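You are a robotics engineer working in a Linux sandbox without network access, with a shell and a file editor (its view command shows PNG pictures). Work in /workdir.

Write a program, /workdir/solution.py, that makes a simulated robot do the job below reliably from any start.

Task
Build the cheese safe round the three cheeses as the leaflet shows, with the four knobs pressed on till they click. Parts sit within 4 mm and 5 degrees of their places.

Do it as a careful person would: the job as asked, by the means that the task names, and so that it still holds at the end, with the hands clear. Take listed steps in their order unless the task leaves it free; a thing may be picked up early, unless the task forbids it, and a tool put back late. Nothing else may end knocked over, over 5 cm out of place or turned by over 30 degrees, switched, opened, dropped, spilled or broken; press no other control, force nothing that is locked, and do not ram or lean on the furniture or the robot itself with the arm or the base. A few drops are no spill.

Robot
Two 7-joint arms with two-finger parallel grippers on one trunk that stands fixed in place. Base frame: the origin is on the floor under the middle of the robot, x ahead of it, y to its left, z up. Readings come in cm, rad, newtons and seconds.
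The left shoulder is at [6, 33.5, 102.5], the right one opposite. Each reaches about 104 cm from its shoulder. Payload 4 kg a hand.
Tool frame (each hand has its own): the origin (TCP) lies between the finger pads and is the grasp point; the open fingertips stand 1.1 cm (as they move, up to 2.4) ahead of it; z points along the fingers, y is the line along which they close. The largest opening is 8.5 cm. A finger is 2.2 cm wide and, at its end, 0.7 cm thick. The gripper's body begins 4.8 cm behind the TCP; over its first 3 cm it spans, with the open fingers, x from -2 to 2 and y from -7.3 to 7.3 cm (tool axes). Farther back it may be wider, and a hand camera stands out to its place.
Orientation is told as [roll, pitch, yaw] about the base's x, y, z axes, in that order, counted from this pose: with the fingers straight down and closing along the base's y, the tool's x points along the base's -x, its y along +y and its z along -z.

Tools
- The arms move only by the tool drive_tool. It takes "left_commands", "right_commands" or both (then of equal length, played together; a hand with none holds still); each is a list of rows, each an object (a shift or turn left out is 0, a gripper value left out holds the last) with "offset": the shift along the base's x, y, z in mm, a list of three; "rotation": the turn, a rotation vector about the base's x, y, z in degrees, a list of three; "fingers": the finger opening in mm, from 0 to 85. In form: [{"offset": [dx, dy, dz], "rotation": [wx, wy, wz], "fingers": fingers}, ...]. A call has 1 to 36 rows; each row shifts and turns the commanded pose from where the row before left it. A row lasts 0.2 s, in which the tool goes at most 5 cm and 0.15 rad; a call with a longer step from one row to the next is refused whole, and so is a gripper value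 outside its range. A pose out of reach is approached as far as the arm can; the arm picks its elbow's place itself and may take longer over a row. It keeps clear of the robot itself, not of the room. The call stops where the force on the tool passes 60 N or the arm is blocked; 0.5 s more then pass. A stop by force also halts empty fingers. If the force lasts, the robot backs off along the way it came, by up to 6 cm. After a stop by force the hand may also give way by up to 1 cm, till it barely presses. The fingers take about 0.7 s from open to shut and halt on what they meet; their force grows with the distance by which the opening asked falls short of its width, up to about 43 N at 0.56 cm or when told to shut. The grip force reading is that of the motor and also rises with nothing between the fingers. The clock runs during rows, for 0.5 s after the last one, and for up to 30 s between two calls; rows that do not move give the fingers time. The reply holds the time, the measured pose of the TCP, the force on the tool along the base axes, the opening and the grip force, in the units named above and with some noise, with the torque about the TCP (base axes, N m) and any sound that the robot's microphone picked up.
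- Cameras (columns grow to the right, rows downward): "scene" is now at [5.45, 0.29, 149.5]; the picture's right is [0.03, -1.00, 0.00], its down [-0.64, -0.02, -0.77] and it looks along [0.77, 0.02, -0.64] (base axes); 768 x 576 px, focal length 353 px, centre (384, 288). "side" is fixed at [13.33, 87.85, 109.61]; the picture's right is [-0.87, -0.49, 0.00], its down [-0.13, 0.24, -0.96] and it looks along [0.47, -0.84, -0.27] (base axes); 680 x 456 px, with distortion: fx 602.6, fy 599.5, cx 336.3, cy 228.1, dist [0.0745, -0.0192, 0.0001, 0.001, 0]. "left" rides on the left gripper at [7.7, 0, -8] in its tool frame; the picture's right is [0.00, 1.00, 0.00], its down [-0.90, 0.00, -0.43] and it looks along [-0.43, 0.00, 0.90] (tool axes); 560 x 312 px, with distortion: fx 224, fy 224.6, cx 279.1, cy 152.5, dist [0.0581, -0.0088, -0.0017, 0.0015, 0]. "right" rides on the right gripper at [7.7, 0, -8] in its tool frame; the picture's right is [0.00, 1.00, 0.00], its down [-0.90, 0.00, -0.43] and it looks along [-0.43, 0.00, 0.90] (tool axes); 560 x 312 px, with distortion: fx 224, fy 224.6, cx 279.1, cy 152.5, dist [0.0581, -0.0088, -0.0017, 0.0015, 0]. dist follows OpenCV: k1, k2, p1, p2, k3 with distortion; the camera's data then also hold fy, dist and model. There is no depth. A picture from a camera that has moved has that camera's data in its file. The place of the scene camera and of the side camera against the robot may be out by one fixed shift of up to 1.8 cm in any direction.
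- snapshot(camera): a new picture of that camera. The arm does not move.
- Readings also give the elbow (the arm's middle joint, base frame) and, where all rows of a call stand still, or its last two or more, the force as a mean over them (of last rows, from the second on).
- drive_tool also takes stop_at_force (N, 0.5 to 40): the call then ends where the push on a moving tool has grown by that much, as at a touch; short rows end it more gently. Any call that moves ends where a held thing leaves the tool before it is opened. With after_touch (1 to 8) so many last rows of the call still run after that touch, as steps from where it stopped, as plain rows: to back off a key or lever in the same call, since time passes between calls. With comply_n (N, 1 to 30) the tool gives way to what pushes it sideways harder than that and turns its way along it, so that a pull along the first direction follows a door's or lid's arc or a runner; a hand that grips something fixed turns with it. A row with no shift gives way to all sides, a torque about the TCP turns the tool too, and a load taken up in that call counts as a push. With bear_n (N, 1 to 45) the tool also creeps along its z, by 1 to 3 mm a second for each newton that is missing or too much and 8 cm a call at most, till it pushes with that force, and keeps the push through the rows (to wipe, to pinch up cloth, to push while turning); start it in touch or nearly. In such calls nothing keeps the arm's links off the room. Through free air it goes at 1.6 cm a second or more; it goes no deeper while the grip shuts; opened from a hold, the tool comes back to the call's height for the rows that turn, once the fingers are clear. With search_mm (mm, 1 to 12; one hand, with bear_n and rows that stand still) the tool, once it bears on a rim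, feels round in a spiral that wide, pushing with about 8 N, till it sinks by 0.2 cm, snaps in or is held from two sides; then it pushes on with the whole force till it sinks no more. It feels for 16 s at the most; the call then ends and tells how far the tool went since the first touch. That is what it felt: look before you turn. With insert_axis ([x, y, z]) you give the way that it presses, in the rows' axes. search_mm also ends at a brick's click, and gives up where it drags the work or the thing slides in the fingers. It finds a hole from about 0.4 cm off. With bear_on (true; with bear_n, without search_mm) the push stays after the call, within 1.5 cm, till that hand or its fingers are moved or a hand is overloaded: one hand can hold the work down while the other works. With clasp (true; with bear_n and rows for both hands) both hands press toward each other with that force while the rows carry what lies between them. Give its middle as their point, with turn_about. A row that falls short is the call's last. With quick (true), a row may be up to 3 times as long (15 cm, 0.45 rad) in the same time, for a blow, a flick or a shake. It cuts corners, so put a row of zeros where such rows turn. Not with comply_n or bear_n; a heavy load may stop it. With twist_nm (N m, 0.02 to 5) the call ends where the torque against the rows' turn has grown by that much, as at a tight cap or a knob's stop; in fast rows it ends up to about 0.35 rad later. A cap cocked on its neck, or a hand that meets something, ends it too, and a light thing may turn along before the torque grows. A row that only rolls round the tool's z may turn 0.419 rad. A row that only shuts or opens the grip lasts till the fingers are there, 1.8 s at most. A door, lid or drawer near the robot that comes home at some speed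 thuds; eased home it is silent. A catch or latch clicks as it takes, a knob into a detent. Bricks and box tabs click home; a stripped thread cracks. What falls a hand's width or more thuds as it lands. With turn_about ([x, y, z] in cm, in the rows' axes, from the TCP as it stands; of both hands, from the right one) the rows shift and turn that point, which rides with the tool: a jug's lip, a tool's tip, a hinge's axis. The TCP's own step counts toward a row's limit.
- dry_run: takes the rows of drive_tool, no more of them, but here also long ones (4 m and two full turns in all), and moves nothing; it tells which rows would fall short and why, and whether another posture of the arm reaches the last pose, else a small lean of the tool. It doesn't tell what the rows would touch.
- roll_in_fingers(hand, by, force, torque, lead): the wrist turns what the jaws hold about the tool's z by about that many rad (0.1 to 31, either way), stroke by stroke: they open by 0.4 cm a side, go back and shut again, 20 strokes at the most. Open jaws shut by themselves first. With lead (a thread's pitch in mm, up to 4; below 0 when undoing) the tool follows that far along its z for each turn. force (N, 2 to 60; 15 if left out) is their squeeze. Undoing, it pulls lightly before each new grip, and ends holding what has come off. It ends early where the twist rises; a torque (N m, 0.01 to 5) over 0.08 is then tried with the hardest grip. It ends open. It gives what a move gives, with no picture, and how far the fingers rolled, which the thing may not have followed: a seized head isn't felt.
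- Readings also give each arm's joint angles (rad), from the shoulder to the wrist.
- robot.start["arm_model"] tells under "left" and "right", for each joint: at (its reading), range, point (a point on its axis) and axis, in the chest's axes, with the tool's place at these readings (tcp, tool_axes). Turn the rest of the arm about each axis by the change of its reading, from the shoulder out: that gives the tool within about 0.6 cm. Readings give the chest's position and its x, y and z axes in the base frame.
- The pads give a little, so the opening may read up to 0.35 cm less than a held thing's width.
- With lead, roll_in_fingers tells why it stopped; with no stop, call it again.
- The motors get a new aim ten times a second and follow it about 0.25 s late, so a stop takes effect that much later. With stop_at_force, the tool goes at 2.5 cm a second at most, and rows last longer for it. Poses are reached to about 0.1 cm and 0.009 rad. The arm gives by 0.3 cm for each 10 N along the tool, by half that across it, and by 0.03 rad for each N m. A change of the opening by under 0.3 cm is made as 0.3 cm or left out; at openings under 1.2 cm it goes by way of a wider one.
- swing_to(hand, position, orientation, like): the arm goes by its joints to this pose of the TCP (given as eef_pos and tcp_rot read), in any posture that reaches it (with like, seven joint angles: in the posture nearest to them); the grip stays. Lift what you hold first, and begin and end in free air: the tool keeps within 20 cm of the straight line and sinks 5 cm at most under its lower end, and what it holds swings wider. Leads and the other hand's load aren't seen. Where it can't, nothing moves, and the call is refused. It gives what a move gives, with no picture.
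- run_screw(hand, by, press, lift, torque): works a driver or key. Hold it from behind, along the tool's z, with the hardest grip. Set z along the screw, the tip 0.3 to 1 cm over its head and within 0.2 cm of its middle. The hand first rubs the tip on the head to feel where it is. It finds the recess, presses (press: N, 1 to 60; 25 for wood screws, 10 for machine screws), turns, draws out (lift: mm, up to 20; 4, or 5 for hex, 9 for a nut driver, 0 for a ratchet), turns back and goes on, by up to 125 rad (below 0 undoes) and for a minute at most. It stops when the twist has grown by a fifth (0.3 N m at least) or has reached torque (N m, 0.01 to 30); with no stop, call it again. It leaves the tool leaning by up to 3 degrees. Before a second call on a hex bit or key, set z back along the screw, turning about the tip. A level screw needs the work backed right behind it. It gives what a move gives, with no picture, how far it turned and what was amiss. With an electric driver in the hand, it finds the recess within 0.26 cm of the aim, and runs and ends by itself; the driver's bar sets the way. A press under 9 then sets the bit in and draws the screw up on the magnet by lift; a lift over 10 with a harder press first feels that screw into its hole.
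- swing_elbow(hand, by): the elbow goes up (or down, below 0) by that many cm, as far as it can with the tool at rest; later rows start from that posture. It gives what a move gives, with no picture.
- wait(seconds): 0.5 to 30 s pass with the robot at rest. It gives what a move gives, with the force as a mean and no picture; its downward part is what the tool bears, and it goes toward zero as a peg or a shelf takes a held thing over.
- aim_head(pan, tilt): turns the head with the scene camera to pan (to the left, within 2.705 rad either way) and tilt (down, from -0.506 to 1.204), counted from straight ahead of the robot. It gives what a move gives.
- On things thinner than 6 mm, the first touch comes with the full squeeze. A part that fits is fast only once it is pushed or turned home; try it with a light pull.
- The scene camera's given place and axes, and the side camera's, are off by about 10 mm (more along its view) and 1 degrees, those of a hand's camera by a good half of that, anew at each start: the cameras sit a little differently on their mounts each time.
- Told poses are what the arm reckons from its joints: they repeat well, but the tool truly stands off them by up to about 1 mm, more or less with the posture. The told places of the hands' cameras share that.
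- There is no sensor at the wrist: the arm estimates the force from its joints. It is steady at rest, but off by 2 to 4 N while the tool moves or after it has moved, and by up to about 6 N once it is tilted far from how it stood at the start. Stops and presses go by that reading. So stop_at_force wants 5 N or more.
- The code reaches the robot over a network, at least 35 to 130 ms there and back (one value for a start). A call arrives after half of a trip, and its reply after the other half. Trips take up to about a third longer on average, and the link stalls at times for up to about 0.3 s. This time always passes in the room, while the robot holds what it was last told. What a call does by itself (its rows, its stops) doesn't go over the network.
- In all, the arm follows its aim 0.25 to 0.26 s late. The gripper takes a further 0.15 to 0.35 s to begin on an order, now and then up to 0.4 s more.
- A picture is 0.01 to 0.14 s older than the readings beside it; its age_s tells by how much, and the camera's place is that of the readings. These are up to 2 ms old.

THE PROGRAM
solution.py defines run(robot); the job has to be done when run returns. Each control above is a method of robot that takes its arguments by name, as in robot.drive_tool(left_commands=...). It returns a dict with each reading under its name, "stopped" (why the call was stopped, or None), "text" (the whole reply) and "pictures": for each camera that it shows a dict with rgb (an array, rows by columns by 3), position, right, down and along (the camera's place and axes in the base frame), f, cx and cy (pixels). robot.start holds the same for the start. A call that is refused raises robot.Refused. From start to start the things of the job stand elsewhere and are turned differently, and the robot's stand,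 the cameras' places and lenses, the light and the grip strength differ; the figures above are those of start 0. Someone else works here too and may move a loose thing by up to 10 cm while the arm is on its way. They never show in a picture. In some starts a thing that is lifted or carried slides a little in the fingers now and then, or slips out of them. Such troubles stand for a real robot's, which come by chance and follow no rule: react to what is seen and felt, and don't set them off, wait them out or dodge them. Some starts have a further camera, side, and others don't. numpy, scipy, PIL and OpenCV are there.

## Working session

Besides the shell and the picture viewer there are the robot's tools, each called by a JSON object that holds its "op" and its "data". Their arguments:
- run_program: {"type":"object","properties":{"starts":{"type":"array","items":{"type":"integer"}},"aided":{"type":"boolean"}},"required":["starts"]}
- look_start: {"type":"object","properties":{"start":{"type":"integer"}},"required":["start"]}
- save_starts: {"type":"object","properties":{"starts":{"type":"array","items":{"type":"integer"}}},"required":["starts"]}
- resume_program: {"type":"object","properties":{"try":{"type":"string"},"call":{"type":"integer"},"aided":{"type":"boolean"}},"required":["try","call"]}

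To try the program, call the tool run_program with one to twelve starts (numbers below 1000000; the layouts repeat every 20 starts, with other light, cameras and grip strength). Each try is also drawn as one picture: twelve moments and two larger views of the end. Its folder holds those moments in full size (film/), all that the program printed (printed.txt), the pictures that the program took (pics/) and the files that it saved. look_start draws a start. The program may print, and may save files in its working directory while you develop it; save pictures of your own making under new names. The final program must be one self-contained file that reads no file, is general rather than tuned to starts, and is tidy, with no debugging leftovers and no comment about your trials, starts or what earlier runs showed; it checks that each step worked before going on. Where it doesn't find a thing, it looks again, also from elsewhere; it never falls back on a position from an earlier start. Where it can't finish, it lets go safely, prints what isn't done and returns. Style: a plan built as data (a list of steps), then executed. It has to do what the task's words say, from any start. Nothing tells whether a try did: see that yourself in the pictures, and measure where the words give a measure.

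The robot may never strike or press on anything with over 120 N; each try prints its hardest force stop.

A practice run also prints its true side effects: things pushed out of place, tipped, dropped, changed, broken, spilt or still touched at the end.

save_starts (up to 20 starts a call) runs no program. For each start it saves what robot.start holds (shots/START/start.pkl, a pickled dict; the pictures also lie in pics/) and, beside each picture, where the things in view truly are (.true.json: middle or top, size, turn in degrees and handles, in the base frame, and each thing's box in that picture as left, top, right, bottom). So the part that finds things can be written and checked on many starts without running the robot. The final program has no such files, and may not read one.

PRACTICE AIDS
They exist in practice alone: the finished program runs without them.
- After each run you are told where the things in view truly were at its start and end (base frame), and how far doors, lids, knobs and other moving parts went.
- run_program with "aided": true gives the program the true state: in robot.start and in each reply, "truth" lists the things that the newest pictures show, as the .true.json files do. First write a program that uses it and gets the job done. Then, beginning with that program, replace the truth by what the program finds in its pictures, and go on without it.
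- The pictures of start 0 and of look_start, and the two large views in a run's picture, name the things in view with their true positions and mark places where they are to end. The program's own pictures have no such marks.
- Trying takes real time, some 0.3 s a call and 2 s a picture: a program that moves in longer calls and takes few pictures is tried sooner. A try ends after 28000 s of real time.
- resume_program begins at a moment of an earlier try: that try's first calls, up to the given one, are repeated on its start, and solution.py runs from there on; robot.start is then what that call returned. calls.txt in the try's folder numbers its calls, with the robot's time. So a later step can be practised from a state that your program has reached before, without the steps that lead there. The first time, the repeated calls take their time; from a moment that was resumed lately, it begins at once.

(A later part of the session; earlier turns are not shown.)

```bash
cd /workdir; cat dev/src/e_arm.py; cat dev/src/c_parts.py
```

```text
# ---------------------------------------------------------------- moving

DOWN = turn(x=180)          # fingers down, with the hand's camera on the far side
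TOLD_ZERO = turn(y=180)     # the tool's axes where its orientation reads zero
HOME_JOINTS = [0, 0.3, 0, 1.5, 0, 1.35, 0]
WIDE = 8.5
LEG = 9                     # rows between two looks at the elbow


class Trouble(Exception):
    """Something did not work, and may be tried again."""


def hand_pose(position, heading=0.0, lean=0.0):
    """Fingers down, the camera toward the heading, and the camera's side raised by the lean."""
    return shift(*position) @ turn(z=heading) @ turn(y=-lean) @ DOWN


def heading_of(pose):
    return yaw_of(pose @ DOWN)


class Link:
    """The robot and its newest readings."""

    def __init__(self, robot):
        self.robot, self.readings = robot, robot.start
        self.clicks = 0
        self.casts = {"scene": [], "left": [], "right": []}

    def call(self, tool, **arguments):
        try:
            self.readings = getattr(self.robot, tool)(**arguments)
        except self.robot.Refused as refusal:
            raise Trouble(f"{tool} was refused: {refusal}")
        self.clicks += any(sound in str(self.readings.get("heard")) for sound in ("snap", "click"))
        return self.readings

    def picture(self, camera):
        """A picture taken at rest, rid of the cast that the camera's first few, wide views have shown."""
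        self.call("wait", seconds=0.5)
        picture, casts = self.robot.snapshot(camera=camera)["pictures"][camera], self.casts[camera]
        if len(casts) < 7:
            casts.append(cast_of(picture["rgb"]))
        return {**picture, "rgb": without_cast(picture["rgb"], np.median(casts, 0))}


class Arm:
    def __init__(self, link, side):
        self.link, self.side = link, side
        self.outward = 1 if side == "left" else -1
        self.mount = None       # how its camera truly sits, once that is measured
        self.grip = None        # the opening and the force with which the fingers took what they hold
        model = link.robot.start["arm_model"][side]
        shoulder, elbow, wrist = np.array(model["point"])[[1, 3, 5]]
        self.shoulder = shoulder + link.readings["chest position"]
        self.upper, self.fore = np.linalg.norm(elbow - shoulder), np.linalg.norm(wrist - elbow)
        self.tool_length = np.linalg.norm(model["tcp"] - wrist)
        self.home = hand_pose(self.shoulder + (32, 8.5 * self.outward, 5.5))

    def reading(self, name):
        return self.link.readings[f"{self.side}_{name}"]

    @property
    def pose(self):
        pose = shift(*self.reading("eef_pos"))
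        pose[:3, :3] = Rotation.from_euler("xyz", self.reading("tcp_rot")).as_matrix()
        return pose @ TOLD_ZERO

    def posture(self, pose):
        """The wrist and the elbow at its highest, counted from the shoulder, with the tool at this pose."""
        wrist = pose[:3, 3] - self.tool_length * pose[:3, 2] - self.shoulder
        span = np.linalg.norm(wrist)
        to_elbow = min(self.upper, (span ** 2 + self.upper ** 2 - self.fore ** 2) / (2 * span))
        upward = unit(np.cross(wrist, np.cross((0, 0, 1), wrist)))
        return wrist, to_elbow * unit(wrist) + np.sqrt(self.upper ** 2 - to_elbow ** 2) * upward

    def slack(self, pose):
        """How far inside the arm's limits a pose lies, in about cm; below 0 it is out of reach."""
        wrist, elbow = self.posture(pose)
        span = np.linalg.norm(wrist)
        stretch = min(self.upper + self.fore - 1.3 - span, span - 26.5)
        if stretch < 0:
            return stretch
        forearm, fingers = unit(wrist - elbow), pose[:3, 2]
        bend = np.degrees(np.arccos(np.clip(forearm @ fingers, -1, 1)))
        backward = np.degrees(np.arcsin(unit(np.cross(forearm, np.cross(elbow, wrist))) @ fingers))
        heading = heading_of(pose)
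        twist = heading - np.degrees(np.arctan2(wrist[1], wrist[0]))
        return min(stretch, (114 - bend) / 4, (bend - 10) / 4, (13 - backward) / 4,
                   (155 - abs(twist)) / 8, (170 - abs(heading)) / 8)

    def sticks_out(self, pose):
        """How far the wrist stands out to the side, where a wall may be, beyond both the tool and a safe span."""
        wrist = self.posture(pose)[0]
        return self.outward * wrist[1] - max(20, self.outward * (pose[1, 3] - self.shoulder[1]) + 1)

    def within_reach(self, pose):
        """The pose, drawn level toward the middle of the arm's range as far as it has to be."""
        way = (pose[:3, 3] - self.shoulder) * (1, 1, 0)
        inward = -unit(way) * np.sign(np.linalg.norm(way) - 45)
        tries = [shift(*inward * 0.5 * k) @ pose for k in range(50)]
        return next((p for p in tries if self.slack(p) >= 0), pose)

    def drive(self, rows, **options):
        """Runs the rows, and tells why they were stopped, if they were."""
        for first in range(0, len(rows), 36):
            reply = self.link.call("drive_tool", **{f"{self.side}_commands": rows[first:first + 36]}, **options)
            self.check_grip()
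            if reply["stopped"]:
                return reply["stopped"]
        return None

    def check_grip(self):
        """A light grip's force is noisy, so only several low readings count as a loss."""
        if not self.grip:
            return
        width, force = self.grip
        for _ in range(4):
            if self.reading("width") > width - 0.3 and self.reading("grip_force") > 0.25 * force:
                return
            self.link.call("wait", seconds=0.5)
        self.grip = None
        raise Trouble(f"the {self.side} hand lost its part")

    def rows(self, start, goal, pace):
        """A straight line on which the camera never swings round past the robot's side."""
        swing = heading_of(goal) - heading_of(start)
        tilt = rotation_vector(turn(z=-swing) @ goal @ inverse(start))
        way = goal[:3, 3] - start[:3, 3]
        count = int(max(np.linalg.norm(way) / pace, (abs(swing) + np.linalg.norm(tilt)) / min(8, 5 * pace))) + 1
        turns = [turn(z=swing * k / count) @ turn(*tilt * k / count) for k in range(count + 1)]
        return [{"offset": list(10 * way / count), "rotation": list(rotation_vector(b @ a.T))}
                for a, b in zip(turns, turns[1:])]

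    def follow(self, goals, pace=4.0, **options):
        path = [self.pose, *goals]
        return self.drive([row for a, b in zip(path, path[1:]) for row in self.rows(a, b, pace)], **options)

    def go(self, goal, pace=4.0):
        """A straight move through free air. A stop for a part that is in fact still held doesn't end it."""
        for _ in range(10):
            rows = self.rows(self.pose, goal, pace)
            stopped = self.drive(rows[:LEG])
            if stopped and "held thing" not in stopped:
                break
            if pace > 2:
                self.raise_elbow()
            if not stopped and len(rows) <= LEG:
                break
        miss = np.linalg.norm((goal - self.pose)[:3, 3])
        if stopped or miss > 1.2:
            raise Trouble(f"the {self.side} arm fell {miss:.1f} cm short ({stopped or 'out of reach'})")

    def raise_elbow(self):
        """Left to itself, the elbow drifts out to the side, where a wall may be."""
        off = self.posture(self.pose)[1] + self.shoulder - self.reading("elbow")
        if np.linalg.norm(off) > 10 and off[2] > 1:
            self.link.call("swing_elbow", hand=self.side, by=float(off[2]))

    def rise(self, height):
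        """Straight up to the height, from whatever pose."""
        way = height - self.pose[2, 3]
        if way > 0:
            count = int(way / 3) + 1
            self.drive([{"offset": [0, 0, 10 * way / count]}] * count)

    def untwist(self):
        """An upper arm that has passed the upright may leave the shoulder turned round, with no room to move."""
        if abs(np.array(self.reading("joint angles"))[[0, 2]]).max() > 1.9:
            self.swing_home()

    def travel(self, goal, height):
        """Up to the height, across and down."""
        self.untwist()
        start = self.pose
        if apart(start, goal) > 1.5 or abs(heading_of(goal) - heading_of(start)) > 8:
            if start[2, 3] < height - 0.3:
                self.go(self.within_reach(at_level(start, height)))
            if goal[2, 3] < height - 0.3:
                self.go(self.within_reach(at_level(goal, height)))
        self.go(goal)

    def settle(self, goal, point, tolerance=0.035):
        """Works off what friction in the joints leaves, till a point of the tool's is over its place."""
        for attempt in range(7):
            error = apply(goal, point) - apply(self.pose, point)
            tilt = rotation_vector(goal @ inverse(self.pose))
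            if np.linalg.norm(error[:2]) < tolerance * (1 + attempt / 6) and np.linalg.norm(tilt) < 0.6:
                return
            tilt *= np.linalg.norm(tilt) > 0.3 and attempt < 3 or np.linalg.norm(tilt) >= 0.6
            error -= np.cross(np.radians(tilt), self.pose[:3, :3] @ point)
            self.drive([{"offset": list(10 * (0.9 if attempt == 0 else 0.6) * error), "rotation": list(0.8 * tilt)}])

    def feel(self, goals, force=8.0, pace=0.15):
        """Creeps through the goals, and tells whether something stopped the tool."""
        return bool(self.follow(goals, pace, stop_at_force=force))

    def sink(self, goal, pace, force=8.0):
        """Feels its way down, on past stops that prove to be nothing, and tells how far it fell short."""
        for _ in range(3):
            before = self.pose[2, 3]
            stopped = self.feel([goal], force, pace)
            if not stopped or self.pose[2, 3] < goal[2, 3] + 0.3 or before - self.pose[2, 3] < 0.1:
                break
        return self.pose[2, 3] - goal[2, 3]

    def press(self, touch, most=38):
        """Presses straight down at a pose, harder and harder, and tells whether something clicked.

        The arm gives under the load and would slide off, so each step also steers back over the spot.
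        """
        def step(down, count, steer):
            self.drive([{"offset": [*(steer * (touch - self.pose)[:2, 3]), -down]}] * count)

        self.go(shift(z=0.6) @ touch, 1.5)
        self.settle(shift(z=0.6) @ touch, (0, 0, pad_reach(0)), 0.08)
        clicks, rest = self.link.clicks, self.reading("force")[2]
        for _ in range(25):
            step(1.5, 2, 3)
            too_far = self.reading("force")[2] - rest > most or self.pose[2, 3] < touch[2, 3] - 0.7
            if self.link.clicks > clicks or too_far:
                break
        for _ in range(25):
            if self.pose[2, 3] > touch[2, 3] + 0.3:
                break
            step(-2.5, 3, 2)
        self.rise(touch[2, 3] + 3)
        return self.link.clicks > clicks

    def fingers(self, opening):
        self.grip = None
        self.drive([{"fingers": 10 * float(np.clip(opening, 0, WIDE))}])

    def squeeze(self, opening):
        """Closes to the opening, and tells the mean force of the grip."""
        self.fingers(opening)
        return np.mean([self.link.call("wait", seconds=0.5)[f"{self.side}_grip_force"] for _ in range(3)])

    def take(self, width, give):
        """Shuts the fingers on something of about this width, and tells whether it is there."""
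        force = self.squeeze(0)
        if abs(self.reading("width") - width) < give:
            self.grip = self.reading("width"), force
        return bool(self.grip)

    def take_softly(self, width, enough):
        """Closes a hair farther each time till the pads press hard enough; jaws that stall would bite."""
        opening = width - 0.075
        for attempt in range(20):
            force = self.squeeze(opening)
            if force > enough * (1 - 0.02 * attempt):
                self.grip = self.reading("width"), force
                break
            self.fingers(width + 0.7)
            opening -= 0.01 if force > 0.25 else 0.02
        return bool(self.grip)

    def swing_home(self):
        self.rise(self.home[2, 3] - 3)
        self.link.call("swing_to", hand=self.side, position=list(self.home[:3, 3]), like=HOME_JOINTS,
                       orientation=list(Rotation.from_matrix((self.home @ TOLD_ZERO)[:3, :3]).as_euler("xyz")))

    def looking_at(self, point, heading, lean, distance):
        """The pose that shows a point in the middle of the picture, under the fingertips."""
        pose = hand_pose(point, heading, lean)
        return self.within_reach(pose @ shift(*-(np.array([7.7, 0, -8]) + distance * unit(np.array([-0.33, 0, 1])))))

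    def view(self):
        picture = self.link.picture(self.side)
        self.check_grip()
        return View(picture, self.mount, [(finger_shape(self.reading("width")), self.pose)])


# A part's frame has its origin under its middle and z up. In the safe, x points to the back
# and y to the left, as the robot sees it.

TABLE = 74.0
TRAY = TABLE + 0.4
FLOOR_HEIGHT = 2.6
SOCKETS = oblong(14.4, 14.4)
TENON, POST_TOP, PIN_TIP = 1.7, 11.7, 14.1
POST_MIDDLE = (TENON + POST_TOP) / 2
PIN = (0.6, 0.6)
ROOF_HOLES = oblong(15.6, 15.6)
ROOF_THICKNESS = 1.2
CHANNEL = 3.35      # how far behind the rack's middle the gap between it and the cleats lies


def floor_shape():
    outline = rounded(19.0, 0.9)
    shape = Shape(1.5).block(outline, 0, FLOOR_HEIGHT).curve(at_height(outline, FLOOR_HEIGHT))
    for centre in SOCKETS:
        shape.polygon(at_height(oblong(1.26, 1.26, centre), FLOOR_HEIGHT), 0.35)
    shape.patch("dark", at_height(SOCKETS, FLOOR_HEIGHT))
    return shape.patch("oak", at_height(np.r_[circle(7.5, count=4), circle(3.5, count=4)], FLOOR_HEIGHT))


def post_shape():
    """The pin stands toward +x and +y, the grooves face -x and -y."""
    h, g, d = 1.1, 0.34, 0.5
    outline = np.array([(h, h), (-h, h), (-h, g), (-d, g), (-d, -g), (-h, -g), (-h, -h),
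                        (-g, -h), (-g, -d), (g, -d), (g, -h), (h, -h)])
    body = oblong(2 * h, 2 * h)
    shape = Shape(0.4).block(body, TENON, POST_TOP).polygon(at_height(outline, POST_TOP))
    shape.uprights([c for c in outline if abs(c).max() == h], TENON, POST_TOP, 0.9)
    shape.polygon(at_height(body, TENON))
    shape.turned([(0.4, POST_TOP), (0.4, PIN_TIP - 0.4), (0.22, PIN_TIP)], PIN, 0.3)
    shape.patch("walnut", at_height([(0.75, -0.75), (-0.75, 0.75), (-0.75, -0.75), (-0.1, -0.1)], POST_TOP))
    return shape.patch("beech", [(*PIN, PIN_TIP - 0.9)])


def lying_post_shape():
    """A post on any of its sides, with its foot over the origin and its top toward +x."""
    middle, length = (POST_MIDDLE, 0), POST_TOP - TENON
    shape = Shape(0.5).prism(oblong(length, 2.2, middle), 0, 2.2).prism(oblong(TENON, 1.2, (TENON / 2, 0)), 0.5, 1.7)
    for x in POST_MIDDLE + np.array([0, 2, -2, 4, -4]):
        shape.patch("walnut", [(x, y, 2.2) for y in (-0.6, 0, 0.6)])
    shape.patch("walnut", [(TENON / 2, 0, 1.7)])
    return shape.patch("walnut", at_height(oblong(6, 5, middle), 2.2), present=False)


def pane_shape(height, colour, depth):
    outline = oblong(0.48, 13.24)
    shape = Shape(0.8).block(outline, 0, height).uprights(outline, height - 6, height)
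    shape.polygon(at_height(outline, height))
    for y in (-6.62, 6.62):
        shape.line((-0.2, y, height), (0.2, y, height), 0.08)
    for y in (-6.2, -5.8, 5.8, 6.2):
        shape.telltale(colour, [(0, y, height)])
    shape.patch(colour, [(0, y, height - depth) for y in (-6, -3, 0, 3, 6)])
    return shape.patch(colour, [(0, y, height) for y in (-7.6, 7.6)], present=False)


def face_shape(height):
    """A pane as it shows from the side, with its window of gauze."""
    shape = Shape(0.6).prism(oblong(0.48, 13.24), 0, height)
    for x in (-0.24, 0.24):
        shape.polygon(np.c_[np.full(4, x), oblong(10.44, 7.0, (0, 4.9))])
    return shape


def dome(radius, height, fillet):
    return [(radius - fillet * (1 - np.cos(a)), height - fillet * (1 - np.sin(a)))
            for a in np.linspace(0, np.pi / 2, 5)]


def knob_shape():
    shape = Shape(0.22).turned([(0.92, 0), (1.03, 0.2)] + dome(1.03, 1.95, 0.52))
    shape.curve(at_height(circle(0.47), 0))
    return shape.patch("brass", at_height(circle(0.5, count=5), 1.0))


def roof_shape():
    outline = rounded(18.2, 0.8)
    shape = Shape(1.2).block(outline, 0, ROOF_THICKNESS).curve(at_height(outline, ROOF_THICKNESS))
    for centre in ROOF_HOLES:
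        shape.curve(at_height(circle(0.48, centre), ROOF_THICKNESS), 0.3)
    shape.polygon(at_height(oblong(0.83, 13.6, (-7.2, 0)), ROOF_THICKNESS), 0.7)
    shape.turned([(1.2, 2.1), (1.49, 2.4)] + dome(1.49, 4.2, 0.45), step=0.5)
    shape.patch("oak", at_height(oblong(9, 11), ROOF_THICKNESS))
    return shape.patch("walnut", [(0, 0, 3)])


def camembert_shape():
    shape = Shape(0.4).turned([(2.62, 0), (2.69, 0.1)] + dome(2.69, 2.57, 0.2))
    shape.patch("white", at_height(circle(1.7, count=6), 2.5))
    return shape.patch("white", at_height(circle(3.8, count=8), 2.5), present=False)


def wedge_shape():
    """The tip points to -x."""
    outline = np.array([(-2.59, 0.21), (-2.59, -0.21)] +
                       [(2.59 - 0.23 * s * s, 1.78 * s) for s in np.linspace(-1, 1, 5)])
    shape = Shape(0.35).block(outline, 0, 3.2).uprights(outline[[0, 1, 2, -1]], 0, 3.2, 0.6)
    shape.polygon(at_height(outline, 3.2)).polygon(at_height(outline, 0), 0.6)
    shape.patch("cream", [(-1.3, 0, 3.2), (-0.3, 0, 3.2), (0.7, 0, 3.2), (1.7, 0.7, 3.2), (1.7, -0.7, 3.2)])
    return shape.patch("cream", at_height(circle(3.8, count=8), 3.2), present=False)


def gouda_shape():
    """The waxed end points to +x."""
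    outline = oblong(4.6, 2.8)
    shape = Shape(0.35).block(outline, 0, 2.6).uprights(outline, 0, 2.6, 0.6)
    shape.polygon(at_height(outline, 2.6)).polygon(at_height(outline, 0), 0.6)
    return shape.patch("yellow", at_height(oblong(3, 1.4), 2.6))


def rack_shape():
    """The rack for the posts, the cleats for the panes behind it, and the rim of the tray round both."""
    outline, top = oblong(3.2, 20), 1.35
    shape = Shape(0.8).block(outline, 0, top).polygon(at_height(outline, top))
    for y in (-7.8, -2.6, 2.6, 7.8):
        shape.polygon(at_height(oblong(1.33, 1.33, (0, y)), top), 0.4)
    for centre in itertools.product((6.1, 10.1, 14.1, 18.1), (-4.2, 4.2)):
        shape.block(oblong(2.0, 1.7, centre), 0, 1.8)
    for x, y in ((-9.7, -11.8), (21.1, 11.8)):
        shape.block(oblong(0.6, 24, (x, 0)), 0, 0.8).block(oblong(31, 0.6, (5.7, y)), 0, 0.8)
    return shape.patch("beech", [(0, y, top) for y in (-5.2, 0, 5.2)])


def pad_reach(opening):
    """How far the fingertips stand ahead of the TCP."""
    return np.sqrt(5.7 ** 2 - (opening / 2 - 0.5) ** 2) - 3.35


def finger_shape(opening):
    """The fingers and their links in the tool's frame, as far as the hand's camera sees them."""
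    shape, tip, inner = Shape(), pad_reach(opening), opening / 2
    for side in (1, -1):
        shape.block(oblong(2.2, 1.4, (0, side * (inner + 0.85))), tip - 3.8, tip)
        shape.block(oblong(3.9, 4.6, (0, side * (inner + 2.3))), -9, tip - 3.6)
    return shape


@cache
def hand_points(opening):
    """Points all over the hand, in the tool's frame."""
    tip, inner = pad_reach(opening), opening / 2
    knuckle = np.array([inner + 2.55, tip - 5.1])
    links = [((inner + 0.35, tip - 0.3), (inner + 0.7, tip - 0.9), 0.35, 1.1),
             ((inner + 0.7, tip - 0.9), (inner + 0.7, tip - 3.7), 0.7, 1.1),
             ((inner + 0.8, tip - 3.9), knuckle, 0.6, 1.4),
             (knuckle, (5.5 + 0.08 * opening, -6.4 - 0.27 * opening), 0.6, 1.4),
             ((inner + 0.75, tip - 4.45), (1.3, -7.7), 0.6, 2.0)]
    half = [(x, y, z) for a, b, radius, depth in links for centre in np.linspace(a, b, 6)
            for y, z in circle(radius, centre, 8) for x in np.linspace(-depth, depth, int(depth / 0.3) + 2)]
    for box in (((-5.5, 0, -12), (4, 4.5, -8)), ((6.3, 0, -11.7), (10, 1.3, -8)), ((3, 0, -17), (8, 4.8, -13))):
        half += itertools.product(*(np.linspace(a, b, int((b - a) / 0.9) + 2) for a, b in zip(*box)))
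    wrist = [at_height(circle(4.7), z) for z in np.arange(-13, -32, -1.5)]
    return np.concatenate([half, np.array(half) * (1, -1, 1), *wrist])


LEANS = (0, 5, 10, 15, 20, 25, 30)
SEEN = 0.42     # the least support that counts as a sighting


@dataclass(frozen=True)
class Kind:
    """A kind of part, and how it is handled."""
    name: str
    shape: Shape
    hand: str
    count: int
    period: float           # the turn after which it looks the same from above; 0 if it is round
    yaw_step: float         # of the search
    evidence: float = SEEN  # the support that it takes where it stands; a plain shape needs more
    hold: float = 0.0       # the height at which the pads take it
    bite: float = 0.0       # how far the fingertips reach below that
    width: float = 0.0      # between the pads
    headings: tuple = ()    # where on it the hand's camera may stand
    leans: tuple = LEANS    # how far the hand may raise its camera's side
    pitches: tuple = (0,)   # how far it may lean sideways to reach a thin part
    face: Shape = None      # of a pane, which the camera of the hand that holds it sees edge on only
    ways: tuple = (0,)      # the turns in which it may be seated
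    play: float = 1.8       # how much wider the fingers open round it
    soft: float = 0.0       # if a firm grip would dent it: the force that carries it, in newtons
    stands: float = 0.0     # how far it rises till it is free of what it stands in
    entry: float = 0.0      # the height over its seat at which it meets the safe
    glance: tuple = (0, 0, 7)   # from there: toward the camera, sideways and up, for the last look
    wobble: float = 0.0     # how far it may lean where it stands
    slant: float = 0.0      # the same after a knock
    fallen: bool = False    # whether this is how it lies after a fall

    @property
    def doubt(self):
        """How far off a first guess at a standing part may be."""
        return np.array([0.5, 0.5, 0.1, self.wobble, self.wobble, 4 * (self.period > 0)])

    @property
    def reach_over(self):
        """How far the fingertips reach below its top."""
        return self.shape.height - self.hold + self.bite

    def handle(self, pose):
        """The upright frame at the point where the pads take a part that has this pose."""
        return shift(*apply(pose, (0, 0, self.hold))) @ turn(z=yaw_of(pose))

    def sits(self, place, seen):
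        """Whether it is seen on its seat. Only a cheese can stand a little off; the rest fit or don't."""
        off = inverse(self.handle(place)) @ self.handle(seen)
        aside = abs(off[0, 3]) if self.face else np.linalg.norm(off[:2, 3])
        return aside < (0.22 if self.soft else 0.6) and abs(off[2, 3]) < 0.45 and abs(yaw_of(off)) < 3

    def around(self, guess):
        """Poses to fit from. A pane's long edges fit nearly as well anywhere along it."""
        ways = itertools.product((0, 0.3, -0.3, 0.6, -0.6), range(-5, 6)) if self.face else [(0, 0)]
        slanting = [guess @ shift(z=pivot) @ turn(*angles) @ shift(z=-pivot)
                    for pivot in (0, self.hold) for angles in circle(self.slant, count=8) if self.slant]
        return [guess @ shift(*way) for way in ways] + slanting

    def attitudes(self, about=0.0):
        yaws = np.arange(-self.period / 2, self.period / 2, self.yaw_step)
        return [turn(z=about + yaw) for yaw in yaws] or [np.eye(4)]

    def grip(self, heading, lean):
        """The tool in the part's frame. A leaning hand takes it higher, to keep its tips off the ground."""
        height = self.hold + min(np.sin(np.radians(abs(lean))), self.bite - 0.2)
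        return hand_pose((0, 0, height), heading, lean) @ shift(z=self.bite - pad_reach(self.width))


def every(step):
    return tuple(range(0, 360, step))


FLOOR = Kind("floor", floor_shape(), "right", 1, 90, 4)
POST = Kind("post", post_shape(), "right", 4, 360, 15, evidence=0.5, hold=10.0, bite=1.5, width=2.2,
            headings=every(90), stands=2.2, entry=TENON, glance=(-1.5, 0, 2.5), wobble=2, slant=8)
PANEL = Kind("panel", pane_shape(9.8, "ivory", 0.05), "right", 3, 180, 3, evidence=0.6, hold=9.2, bite=0.7, width=0.48,
             headings=(90, 270), pitches=(0, 3, -3, 6, -6, 9, -9), face=face_shape(9.8),
             ways=(0, 180), play=1.2, stands=2.5, entry=10.0, glance=(0, 3.5, 3), wobble=2)
DOOR = replace(PANEL, name="door", shape=pane_shape(13.4, "green", 0.8), face=face_shape(13.4), count=1, hold=12.7,
               bite=0.8, ways=(0,), play=1.8, entry=11.2, glance=(0, 3.5, 2), wobble=4)
KNOB = Kind("knob", knob_shape(), "right", 4, 0, 360, hold=1.1, bite=0.7, width=2.04, headings=every(45),
            ways=every(30), entry=1.2, glance=(-2.5, 0, 1.5))
ROOF = Kind("roof", roof_shape(), "left", 1, 360, 4, hold=3.1, bite=1.1, width=2.98, headings=every(90),
            entry=2.4, glance=(0, 15, 1.5))
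CAMEMBERT = Kind("camembert", camembert_shape(), "left", 1, 0, 360, hold=1.7, bite=0.8, width=5.3,
                 headings=every(45), ways=every(30), soft=1.6)
WEDGE = Kind("wedge", wedge_shape(), "left", 1, 360, 10, hold=1.9, bite=1.0, width=5.2, headings=(90, 270),
             soft=1.2)
GOUDA = Kind("gouda", gouda_shape(), "left", 1, 180, 10, hold=1.7, bite=0.8, width=2.8, headings=(0, 180),
             soft=1.2)
UPTURNED_KNOB = replace(KNOB, shape=KNOB.shape.moved(shift(z=1.95) @ turn(y=180)), hold=1.05, leans=(-30, 0, 42),
                        wobble=8, fallen=True)
LYING_KNOB = replace(UPTURNED_KNOB, shape=KNOB.shape.moved(shift(-0.97, 0, 1.03) @ turn(y=90)), period=360, yaw_step=15,
                     headings=every(90), wobble=0)
LYING_POST = replace(POST, shape=lying_post_shape(), yaw_step=6, evidence=0.55, hold=1.1, bite=0.8, headings=(0, 180),
                     leans=(0, 15, -15, 30, -30), ways=every(15), stands=0, wobble=8, slant=0, fallen=True)
FLAT_POST = replace(LYING_POST, wobble=0)
RACK = rack_shape()
PARTS = (POST, KNOB, DOOR, PANEL, ROOF, GOUDA, CAMEMBERT, WEDGE)
```

```bash
cd /workdir; cat dev/lib.py dev/t13.py dev/ov.py dev/hooks.py dev/build.py; head -c 2500 runs/063_start608/log.txt; ls runs/063_start608
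```

```text
import glob, pickle, sys, os
for f in sorted(glob.glob('/workdir/dev/src/*.py')): exec(compile(open(f).read(),f,'exec'))
sys.path.insert(0,'/workdir/dev')
from mont import mont
np.set_printoptions(precision=3,suppress=True,linewidth=200)
def tilt_of(pose): return np.degrees(np.arccos(np.clip(abs(pose[2, 2]), 0, 1)))
def load(run): return pickle.load(open(sorted(glob.glob(f'/workdir/runs/{run}*/snaps.pkl'))[0],'rb'))
def TT(truth,name): return [t for t in truth if name in t['name']]
def toolpose(p):
    h=p['cam']; T=shift(*p['last'][h+'_eef_pos']); T[:3,:3]=Rotation.from_euler('xyz',p['last'][h+'_tcp_rot']).as_matrix()@np.diag([-1.,1,-1]); return T
def tpose(t,dyaw=90): return shift(*t['centre'][:2],t['foot_top_z'][0])@turn(z=t['yaw']+dyaw)
def overlay(v,items,sc=2,crop=None,pad=25,flip=True,label=None):
    im=v.image[:,:,::-1].clip(0,255).astype(np.uint8); px=[v.edges(s,T)[1] for s,T in items]; o=np.zeros(2)
    if crop:
        a=np.concatenate(px) if sum(map(len,px)) else v.size[None]/2; c=(a.min(0)+a.max(0))/2 if crop is True or len(crop)==2 else np.array(crop[2:]); wh=(a.max(0)-a.min(0)+2*pad) if crop is True else np.array(crop[:2])
        wh=np.minimum(wh,v.size).astype(int); o=np.clip(c-wh/2,0,v.size-wh).astype(int); im=im[o[1]:o[1]+wh[1],o[0]:o[0]+wh[0]]
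    im=cv2.resize(im,None,fx=sc,fy=sc,interpolation=cv2.INTER_CUBIC)
    for k,a in enumerate(px):
        for q in a: cv2.circle(im,tuple((((q-o+.5)*sc-.5)*16).astype(int).tolist()),20,[(0,255,0),(255,255,0),(255,0,255),(0,0,255)][k%4],-1,cv2.LINE_AA,4)
    if flip and v.size[1]==312: im=im[::-1,::-1].copy()
    if label is not None: cv2.putText(im,str(label),(5,18),0,.55,(0,255,255),1)
    return im
NAMES={'floor':'floor','post':'post','panel':'panel','door':'door','knob':'knob','roof':'roof','camembert':'camembert','wedge':'wedge','gouda':'gouda'}
def truthposes(T):
    out=[]
    for k in NAMES:
        for t in TT(T,k):
            P=tpose(t,0 if k in('post','wedge','gouda','camembert') else 90)
            if k=='door' and t['tilt']==3: P=P@shift(-.35)@turn(y=3)
            out.append((k,P))
    return out
SHAPES={k.name:k.shape for k in PARTS+(FLOOR,)}
KINDS={k.name:k for k in PARTS+(FLOOR,)}
SHAPES.update(panelface=PANEL.face,doorface=DOOR.face)
import sys,time; sys.path.insert(0,'/workdir/dev')
from lib import *
class J(Job):
    def __init__(s,p):
        s.floor=p['floor']; s.loose=[Part(KINDS[n],T) for n,T in p['loose']]; s.built={k:Part(KINDS[n],T) for k,(n,T) in enumerate(p['built'])}
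def mk(p):
    T=toolpose(p); return J(p),View(p,None if p['mount'] is None or np.allclose(p['mount'],np.eye(4)) else p['mount'],[(finger_shape(p['last'][p['cam']+'_width']),T)]),T
def ps(T): return '(%.2f %.2f %.2f y%.1f t%.1f)'%(*T[:3,3],yaw_of(T),tilt_of(T))
if __name__=='__main__':
  S=load('024_start3'); ims=[]
  for k in (36,37,38):
    p=S[k]; j,v,T=mk(p); bl=[(SHAPES[p['held'][0]],T@p['held'][2])] if 'held' in p else []
    print(k,ps(j.floor),TT(p['truth'],'floor')[0]['centre'],TT(p['truth'],'floor')[0]['yaw'])
    for r in (0,1):
        j.floor=p['floor']; t=time.time(); j.see_safe(v,r,bl); print(r,ps(j.floor),time.time()-t)
        if k>36: ims.append(overlay(v,[(FLOOR.shape,j.floor)]+[(q.kind.shape,j.floor@q.pose) for q in j.frame()],sc=1.7,label='%d r%d'%(k,r)))
  mont(ims,2,'/workdir/view/a.png')
"""ov.py scale cols RUN:idx[:kind][:truth] ... overlays of the program's belief (taken from the NEXT picture's record) or of the truth"""
import sys; sys.path.insert(0,'/workdir/dev')
from lib import *
ims=[]; C={}
for a in sys.argv[3:]:
    f=a.split(':'); S=C.setdefault(f[0],load(f[0])); k=int(f[1]); p=S[k]; q=S[min(k+1,len(S)-1)]
    v=View(p,p['mount'])
    items=[(n,T) for n,T in q['loose']]+[(n,q['floor']@T) for n,T in q['built']]+([('floor',q['floor'])] if q['floor'] is not None else [])
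    if 'truth' in f: items=truthposes(p['truth'])
    if 'held' in p and 'truth' not in f: items.append((p['held'][0],toolpose(p)@p['held'][2]))
    if 'side' in p and 'truth' not in f: items.append((p['side'][0]+'face',p['side'][3]@p['side'][2]))
    if len(f)>2 and f[2]: items=[x for x in items if x[0] in f[2].split(',')]
    ims.append(overlay(v,[(SHAPES[n],T) for n,T in items],sc=float(sys.argv[1]),label=a[4:]))
mont(ims,int(sys.argv[2]),'/workdir/view/a.png')


# ======== development hooks (not part of the final program)
import pickle, time, traceback, functools, inspect as _insp
_LOG=open('log.txt','w'); _SN=[]; _ST={'n':0,'step':'','truth':None,'job':None,'t0':time.time()}
np.set_printoptions(precision=2,suppress=True,linewidth=200)
def log(*a): print(*a,file=_LOG,flush=True)
def tilt_of(pose): return np.degrees(np.arccos(np.clip(abs(pose[2, 2]), 0, 1)))
def ps(T): return '(%.2f %.2f %.2f y%.1f t%.1f)'%(*T[:3,3],yaw_of(T),tilt_of(T))
def six(T): return '[%.2f %.2f %.2f | %.1f %.1f %.1f]'%(*T[:3,3],*rotation_vector(T))
_call=Link.call
def _c(self,tool,**a):
    r=_call(self,tool,**a); _ST['n']+=1
    if 'truth' in r: _ST['truth']=r['truth']
    for h,sg in(('left',1),('right',-1)):
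        if sg*r[h+'_elbow'][1]>max(59,_ST.get('el'+h,0)+1): log('    ELBOW #%d'%_ST['n'],tool,r[h+'_elbow'],r[h+'_eef_pos'],np.degrees(r[h+'_tcp_rot']).round(),np.round(r[h+'_joint angles'],1))
        _ST['el'+h]=max(_ST.get('el'+h,0),sg*r[h+'_elbow'][1])
    extra={k:v for k,v in r.items() if k not in self.robot.start and 'allow a turn' not in k and 'mean force' not in k and k!='truth'}
    h=a.get('hand') or ('left' if 'left_commands' in a else 'right')
    rows=a.get(h+'_commands',[])
    if r['stopped'] or extra or tool in('swing_elbow','swing_to') or (tool=='drive_tool' and 'press' in _ST['step'] and r[h+'_force'][2]>6) or 'stop_at_force' in a or 'bear_n' in a or 0:
        log('    #%d'%_ST['n'],'t%.0f'%r['clock'],h[0],{k:v for k,v in a.items() if 'commands' not in k} or rows[0].get('fingers',''),r[h+'_eef_pos'],'F',r[h+'_force'],'w',r[h+'_width'],r[h+'_grip_force'],str(r['stopped'] or '')[:150],str(extra or '')[:260])
    return r
Link.call=_c
_picture=Link.picture
def _p(self,camera):
    n=len(self.casts[camera]); p=_picture(self,camera); r={}; _ST['n']+=1
    if n==6 or n==0: log('  cast',camera,np.median(self.casts[camera],0))
    q=dict(p,rgb=p['rgb'].round().astype(np.uint8)); job=_ST['job']
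    q.update(cam=camera,name=_ST['step'],truth=r.get('truth'),last={k:v for k,v in self.readings.items() if k not in('pictures','truth','text')},
             mount=job.arms[camera].mount if camera in job.arms else None,floor=job.floor,rack=job.rack,call=_ST['n'],
             loose=[(x.kind.name,x.pose) for x in job.loose],built=[(x.kind.name,x.pose) for x in job.built.values()])
    _SN.append(q); _ST['pic']=len(_SN)-1
    if r.get('truth'): _ST['truth']=r['truth']
    return p
Link.picture=_p
_fit=fit
def fit(*a,**k):
    s=_fit(*a,**k); _ST.setdefault('fits',[]).append(s); return s
def _wrap(cls,name,after):
    f=getattr(cls,name)
    @functools.wraps(f)
    def g(self,*a,**k):
        _ST['fits']=[]; r=f(self,*a,**k); after(self,r,*a,**k); return r
    setattr(cls,name,g)
def _sup(): return ' '.join('%.2f'%s.support for s in sorted(_ST['fits'],key=lambda s:-s.support)[:5])
def _tr(name): return [(t['centre'],t['yaw'],t['tilt']) for t in (_ST['truth'] or []) if name in t['name']]
def _caller(): return [f.function for f in _insp.stack(0) if f.function in('recognise','approach','inspect','straddle','lower','survey')][:1]
_wrap(Job,'recognise',lambda s,r,view,kind,*a,**k: log('  p%d'%_ST['pic'],'recognise',kind.name,['%.0f,%.0f:%.2f'%(*x.pose[:2,3],x.support) for x in r]))
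_wrap(Job,'take_stock',lambda s,r,side,*a: log('  stock',[x.kind.name+ps(x.kind.handle(x.pose))[:-6] for x in s.loose if x.kind.hand==side]))
def _part(s,r,view,part):
    c=_caller()
    if c==['approach']: log('  p%d'%_ST['pic'],'near',part.kind.name,*([six(inverse(part.kind.handle(part.pose))@part.kind.handle(r[0].pose)),'%.2f'%r[0].support,ps(r[0].pose)] if r else ['NONE',_sup()]))
    if c==['inspect']: log('  p%d'%_ST['pic'],'inspect',*([six(inverse(part.kind.handle(part.pose))@part.kind.handle(r[0].pose)),'%.2f'%r[0].support] if r else ['NONE',_sup()]))
_wrap(Job,'see_part',_part)
_bf=best_fit
def best_fit(views,shape,poses,*a):
    r=_bf(views,shape,poses,*a)
    if len(views)>1: log('  p%d'%_ST['pic'],'twoview' if _caller()!=['survey'] else 'hypo',six(inverse(a[1])@r.pose@inverse(poses[0])@a[1] if a[1:] else inverse(poses[0])@r.pose),'%.2f'%r.support,ps(r.pose),*(['last %.2f'%_fit(views[-1:],shape,r.pose,np.array(a[0])/3).support] if a[1:] else []))
    return r
_wrap(Job,'see_safe',lambda s,r,*a,**k: log('  p%d'%_ST['pic'],'safe',bool(r),ps(s.floor),_sup(),_tr('floor')))
def _held(s,r,views):
    _SN[-1]['held']=(s.kind.name,s.in_hand,r); _SN[-1]['grasp']=(s.as_taken,_caller())
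    pads=shift(z=pad_reach(s.kind.width)-s.kind.bite)
    log('  p%d'%_ST['pic'],'held',six(inverse(pads)@r@inverse(s.in_hand)@pads),'%.2f'%_ST['fits'][0].support,'%.2f'%max(x.support for x in _ST['fits']),*(['2VIEWS'] if len(views)>1 else []),*(['entered'] if _caller()==['lower'] else []))
_wrap(Grasp,'seen_in',_held)
def _side(s,r,view,tool):
    _SN[-1]['side']=(s.kind.name,s.in_hand,r,tool,s.as_taken); b=best(_ST['fits']); pads=tool@s.pads
    log('  p%d'%_ST['pic'],'side',six(inverse(pads)@b.pose@inverse(tool@s.in_hand)@pads),_sup(),'->',six(inverse(s.pads)@r@inverse(s.as_taken)@s.pads))
_wrap(Grasp,'seen_from_side',_side)
_wrap(Job,'in_grooves',lambda s,r,g: log('  p%d'%_ST['pic'],'grooves',r,six(inverse(s.floor@g.seat)@s.arms['right'].pose@g.in_hand)))
_wrap(Job,'see_attitude',lambda s,r,k: log('  p%d'%_ST['pic'],'SURVEY',[({UPTURNED_KNOB:'upturned',LYING_KNOB:'lying',KNOB:'upright'}.get(p.kind),ps(p.pose)) for p in [r] if p],_tr('knob')))
_wrap(Job,'see_stray',lambda s,r,v,k,rough: log('  p%d'%_ST['pic'],'STRAY','lying' if k.fallen else 'standing',ps(rough),'->',r and ps(r.pose),_sup()))
_tw=toward_wax
def toward_wax(view,pose):
    r=_tw(view,pose); eye=apply(inverse(pose),view.eye); sd=np.sign(eye[0]); end=np.array([(2.3*sd,y,z) for y in(-.6,.6) for z in(1.1,1.5)]); si=eye-end.mean(0)
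    t=sample(view.tones,view.project(apply(pose,end))[None])[0].mean(0)
    log('  p%d'%_ST['pic'],'WAX px %.1f tone %.2f'%(2.6*view.focal[0]*sd*si[0]/(si@si),t[0]-t[1]),None if r is None else ps(r),_tr('gouda')); return r
_wrap(Job,'put_down',lambda s,r,g,place,**k: log('  PUTDOWN',ps(place)))
_wrap(Job,'see_rack',lambda s,r,v: log('  p%d'%_ST['pic'],'rack',ps(s.rack),_sup()))
_wrap(Job,'shove',lambda s,r,p: log('  SHOVED',ps(p.pose),ps(s.rack)))
_wrap(Job,'pull_floor',lambda s,r,way: log('  pulled',way,ps(s.floor)))
_wrap(Job,'choose',lambda s,r,*a: log('  choose',ps(r.part.pose),r.arm.side[0],'pick h%.0f lean %.0f pitch %.0f -> h%.0f cost %.1f '%(heading_of(r.tool),tilt_of(r.grip),r.pitch,heading_of(s.floor@r.seat@r.grip),r.cost)+r.purpose))
def _slip(s,r,g):
    arm=g.arm
    log('  SLIP',g.name,'tool',ps(arm.pose),'picked',ps(g.part.pose)); s.link.picture(arm.side); log('  TRUTH',_tr(g.part.kind.name))
_wrap(Job,'note_slip',_slip)
_wrap(Job,'hints',lambda s,r,*a: log('  p%d'%_ST['pic'],'hints',['%s %.0f,%.0f:%.2f'%(k.name,*x.pose[:2,3],x.support) for k,x in r[:14]]))
_sq=Arm.squeeze
def _q(self,o):
    f=_sq(self,o); log('    squeeze #%d %.3f -> w %.2f F %.1f'%(_ST['n'],o,self.reading('width'),f),self.reading('eef_pos')); return f
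Arm.squeeze=_q
_set=Arm.settle
def _s(self,goal,point,*a):
    n=_ST['n']; _set(self,goal,point,*a); _ST['n']-n>4 and log('    settle',_ST['n']-n,(apply(self.pose,point)-apply(goal,point)),'J',np.round(self.reading('joint angles'),1))
Arm.settle=_s
_cal=calibrate
def calibrate(*a):
    r=_cal(*a); log('  calibrate',six(r[0]),ps(r[1]),'%.3f'%r[2]); return r
_init=Job.__init__
_STATES=[]
def _i(self,robot):
    st=_ST.get('resume')
    if st: robot.start['arm_model']=st['model']
    _init(self,robot); _ST['job']=self
    if st:
        K={k.name:k for k in PARTS}; _ST['n']=st['n']; self.floor=st['floor']
        self.loose=[Part(K[n],T) for n,T in st['loose']]; self.built={n:Part(SEATS[n][0],T) for n,T in st['built'].items()}
        self.loose=[p for p in self.loose if p.kind.name not in _ST.get('forget',())]
        for h in self.arms: self.arms[h].mount=st['mount'][h]
        self.link.casts=st.get('casts',self.link.casts)
        self.vacant=dict(st.get('vacant') or _ST.get('vacant',{})); self.knob_fell=st.get('fell',False); self.rack=st.get('rack',_ST.get('rack'))
        for p in self.loose: p.unsure=p.kind is GOUDA or p.kind is KNOB and (self.knob_fell or _ST.get('unsure',False))
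        PLAN[:]=PLAN[[s.what for s in PLAN].index(st['what']):]
Job.__init__=_i
def _step(st):
    def act(job,*a):
        _STATES.append(dict(casts=copy.deepcopy(job.link.casts),what=st.what,n=_ST['n'],vacant=dict(job.vacant),rack=job.rack,fell=job.knob_fell,floor=job.floor,loose=[(x.kind.name,x.pose) for x in job.loose],built={n:x.pose for n,x in job.built.items()},mount={h:a.mount for h,a in job.arms.items()},model=job.link.robot.start['arm_model']))
        _ST['step']=st.what; log('== %s  (call %d, %.0f s real)'%(st.what,_ST['n'],time.time()-_ST['t0']))
        try: return getattr(Job,st.action.__name__)(job,*a)
        except Trouble as e: log('  TROUBLE',repr(e)); raise
    return Step(st.what,act,st.arguments)
PLAN=[_step(s) for s in PLAN]
_run=run
def run(robot):
    try: _run(robot)
    except Exception as e: log(traceback.format_exc()); print('EXC',repr(e),_ST['step'])
    finally: pickle.dump(_SN,open('snaps.pkl','wb')); pickle.dump(_STATES,open('states.pkl','wb')); log('elbows',_ST.get('elleft'),_ST.get('elright'),'calls',_ST['n'],'real %.0f'%(time.time()-_ST['t0']))
"""build.py [final] [resume RUN STEP] [extra.py ...]"""
import glob,sys,pickle,base64
args=sys.argv[1:]
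s='\n\n'.join(open(f).read().strip('\n')+'\n' for f in sorted(glob.glob('/workdir/dev/src/*.py')))
if 'final' not in args:
    s+=open('/workdir/dev/hooks.py').read()
    if 'resume' in args:
        k=args.index('resume'); run,step=args[k+1:k+3]; del args[k:k+3]
        folder=sorted(glob.glob(f'/workdir/runs/{run}*'))[0]
        st=[x for x in pickle.load(open(folder+'/states.pkl','rb')) if step.split('#')[0] in x['what']][int((step+'#0').split('#')[1])]
        print(folder.split('/')[-1],'call',st['n'],st['what'])
        s+='\n_ST["resume"]=pickle.loads(__import__("base64").b64decode(%r))\n'%base64.b64encode(pickle.dumps(st))
    for f in args: s+='\n'+open(f).read()
open('/workdir/solution.py','w').write(s); compile(s,'solution.py','exec'); print(len(s.splitlines()),'lines')
== move the arms aside  (call 0, 0 s real)
    #2 t9 l {'hand': 'left', 'position': [np.float64(37.93), np.float64(42.03), np.float64(107.98)], 'like': [0, 0.3, 0, 1.5, 0, 1.35, 0], 'orientation': [np.float64(2.220446049250313e-16), np.float64(0.0), np.float64(3.141592653589793)]} [37.93, 42.02, 107.99] F [0.2, 1.1, -0.4] w 8.52 0.0  
    #5 t18 r {'hand': 'right', 'position': [np.float64(37.88), np.float64(-42.02), np.float64(107.98)], 'like': [0, 0.3, 0, 1.5, 0, 1.35, 0], 'orientation': [np.float64(2.220446049250313e-16), np.float64(0.0), np.float64(3.141592653589793)]} [37.88, -42.02, 108.01] F [0.6, 0.9, -0.4] w 8.52 0.0  
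== find the floor  (call 7, 9 s real)
  cast scene [0.01 0.01]
  p0 hints ['floor 59,30:0.53', 'floor 54,4:0.43']
  cast right [-0.01  0.01]
  p1 safe False (58.88 30.27 73.99 y-0.0 t0.0) 0.38 0.38 0.38 0.38 0.38 []
  p2 safe True (63.25 33.80 74.00 y-15.0 t0.0) 0.53 0.53 0.53 0.51 0.50 []
== bring the floor within reach  (call 17, 21 s real)
== calibrate the left camera  (call 21, 26 s real)
  cast left [-0.    0.02]
  p4 safe False (63.25 33.80 74.00 y-15.0 t0.0) 0.37 0.36 0.36 0.36 0.35 []
  p5 safe False (63.25 33.80 74.00 y-15.0 t0.0) 0.38 0.38 0.38 0.38 0.37 []
  p6 safe True (61.79 33.80 74.00 y-15.1 t0.0) 0.48 0.48 0.48 0.48 0.48 []
  p7 safe True (62.93 33.35 74.00 y-15.1 t0.0) 0.43 0.43 0.43 0.42 0.42 []
  p8 safe False (62.93 33.35 74.00 y-15.1 t0.0) 0.40 0.39 0.39 0.39 0.39 []
  p9 safe False (62.93 33.35 74.00 y-15.1 t0.0) 0.41 0.41 0.41 0.41 0.41 []
  cast left [-0.01  0.01]
  p10 safe True (63.69 33.64 74.00 y-15.2 t0.0) 0.46 0.45 0.45 0.45 0.45 []
    #54 t88 l {'hand': 'left', 'by': 2.5428328681529138} [54.32, 37.63, 94.09] F [-0.4, 0.8, -1.6] w 8.52 0.1  
  p11 safe True (63.56 33.81 74.00 y-15.0 t0.0) 0.45 0.45 0.45 0.44 0.44 []
  TROUBLE Trouble('the floor was not seen from enough sides')
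== calibrate the left camera  (call 61, 73 s real)
  p12 safe True (62.37 33.29 74.00 y-15.2 t0.0) 0.43 0.43 0.43 0.42 0.42 []
  p13 safe False (62.37 33.29 74.00 y-15.2 t0.0) 0.41 0.41 0.41 0.41 0.41 []
  p14 safe True (61.76 33.79 74.00 y-15.2 t0.0) 0.49 0.48 0.48 0.48 0.48 []
  p15 safe True (62.61 33.64 74.00 y-15.1 t0.0) 0.51 0.51 0.50 0.50 0.50 []
  p16 safe True (60.97 34.20 74.00 y-14.3 t0.0) 0.43 0.40 0.40 0.39 0.39 []
  p17 safe True (63.59 34.95 74.00 y-15.3 t0.0) 0.48 0.48 0.47 0.46 0.44 []
  p18 safe True (63.65 33.65 74.00 y-15.0 t0.0) 0.44 0.44 0.43 0.43 0.43 []
  p19 safe True (63.56 33.80 74.00 y-15.1 t0.0) 0.44 calls.txt
film
film.png
log.txt
pics
printed.txt
snaps.pkl
solution.py
states.pkl
```

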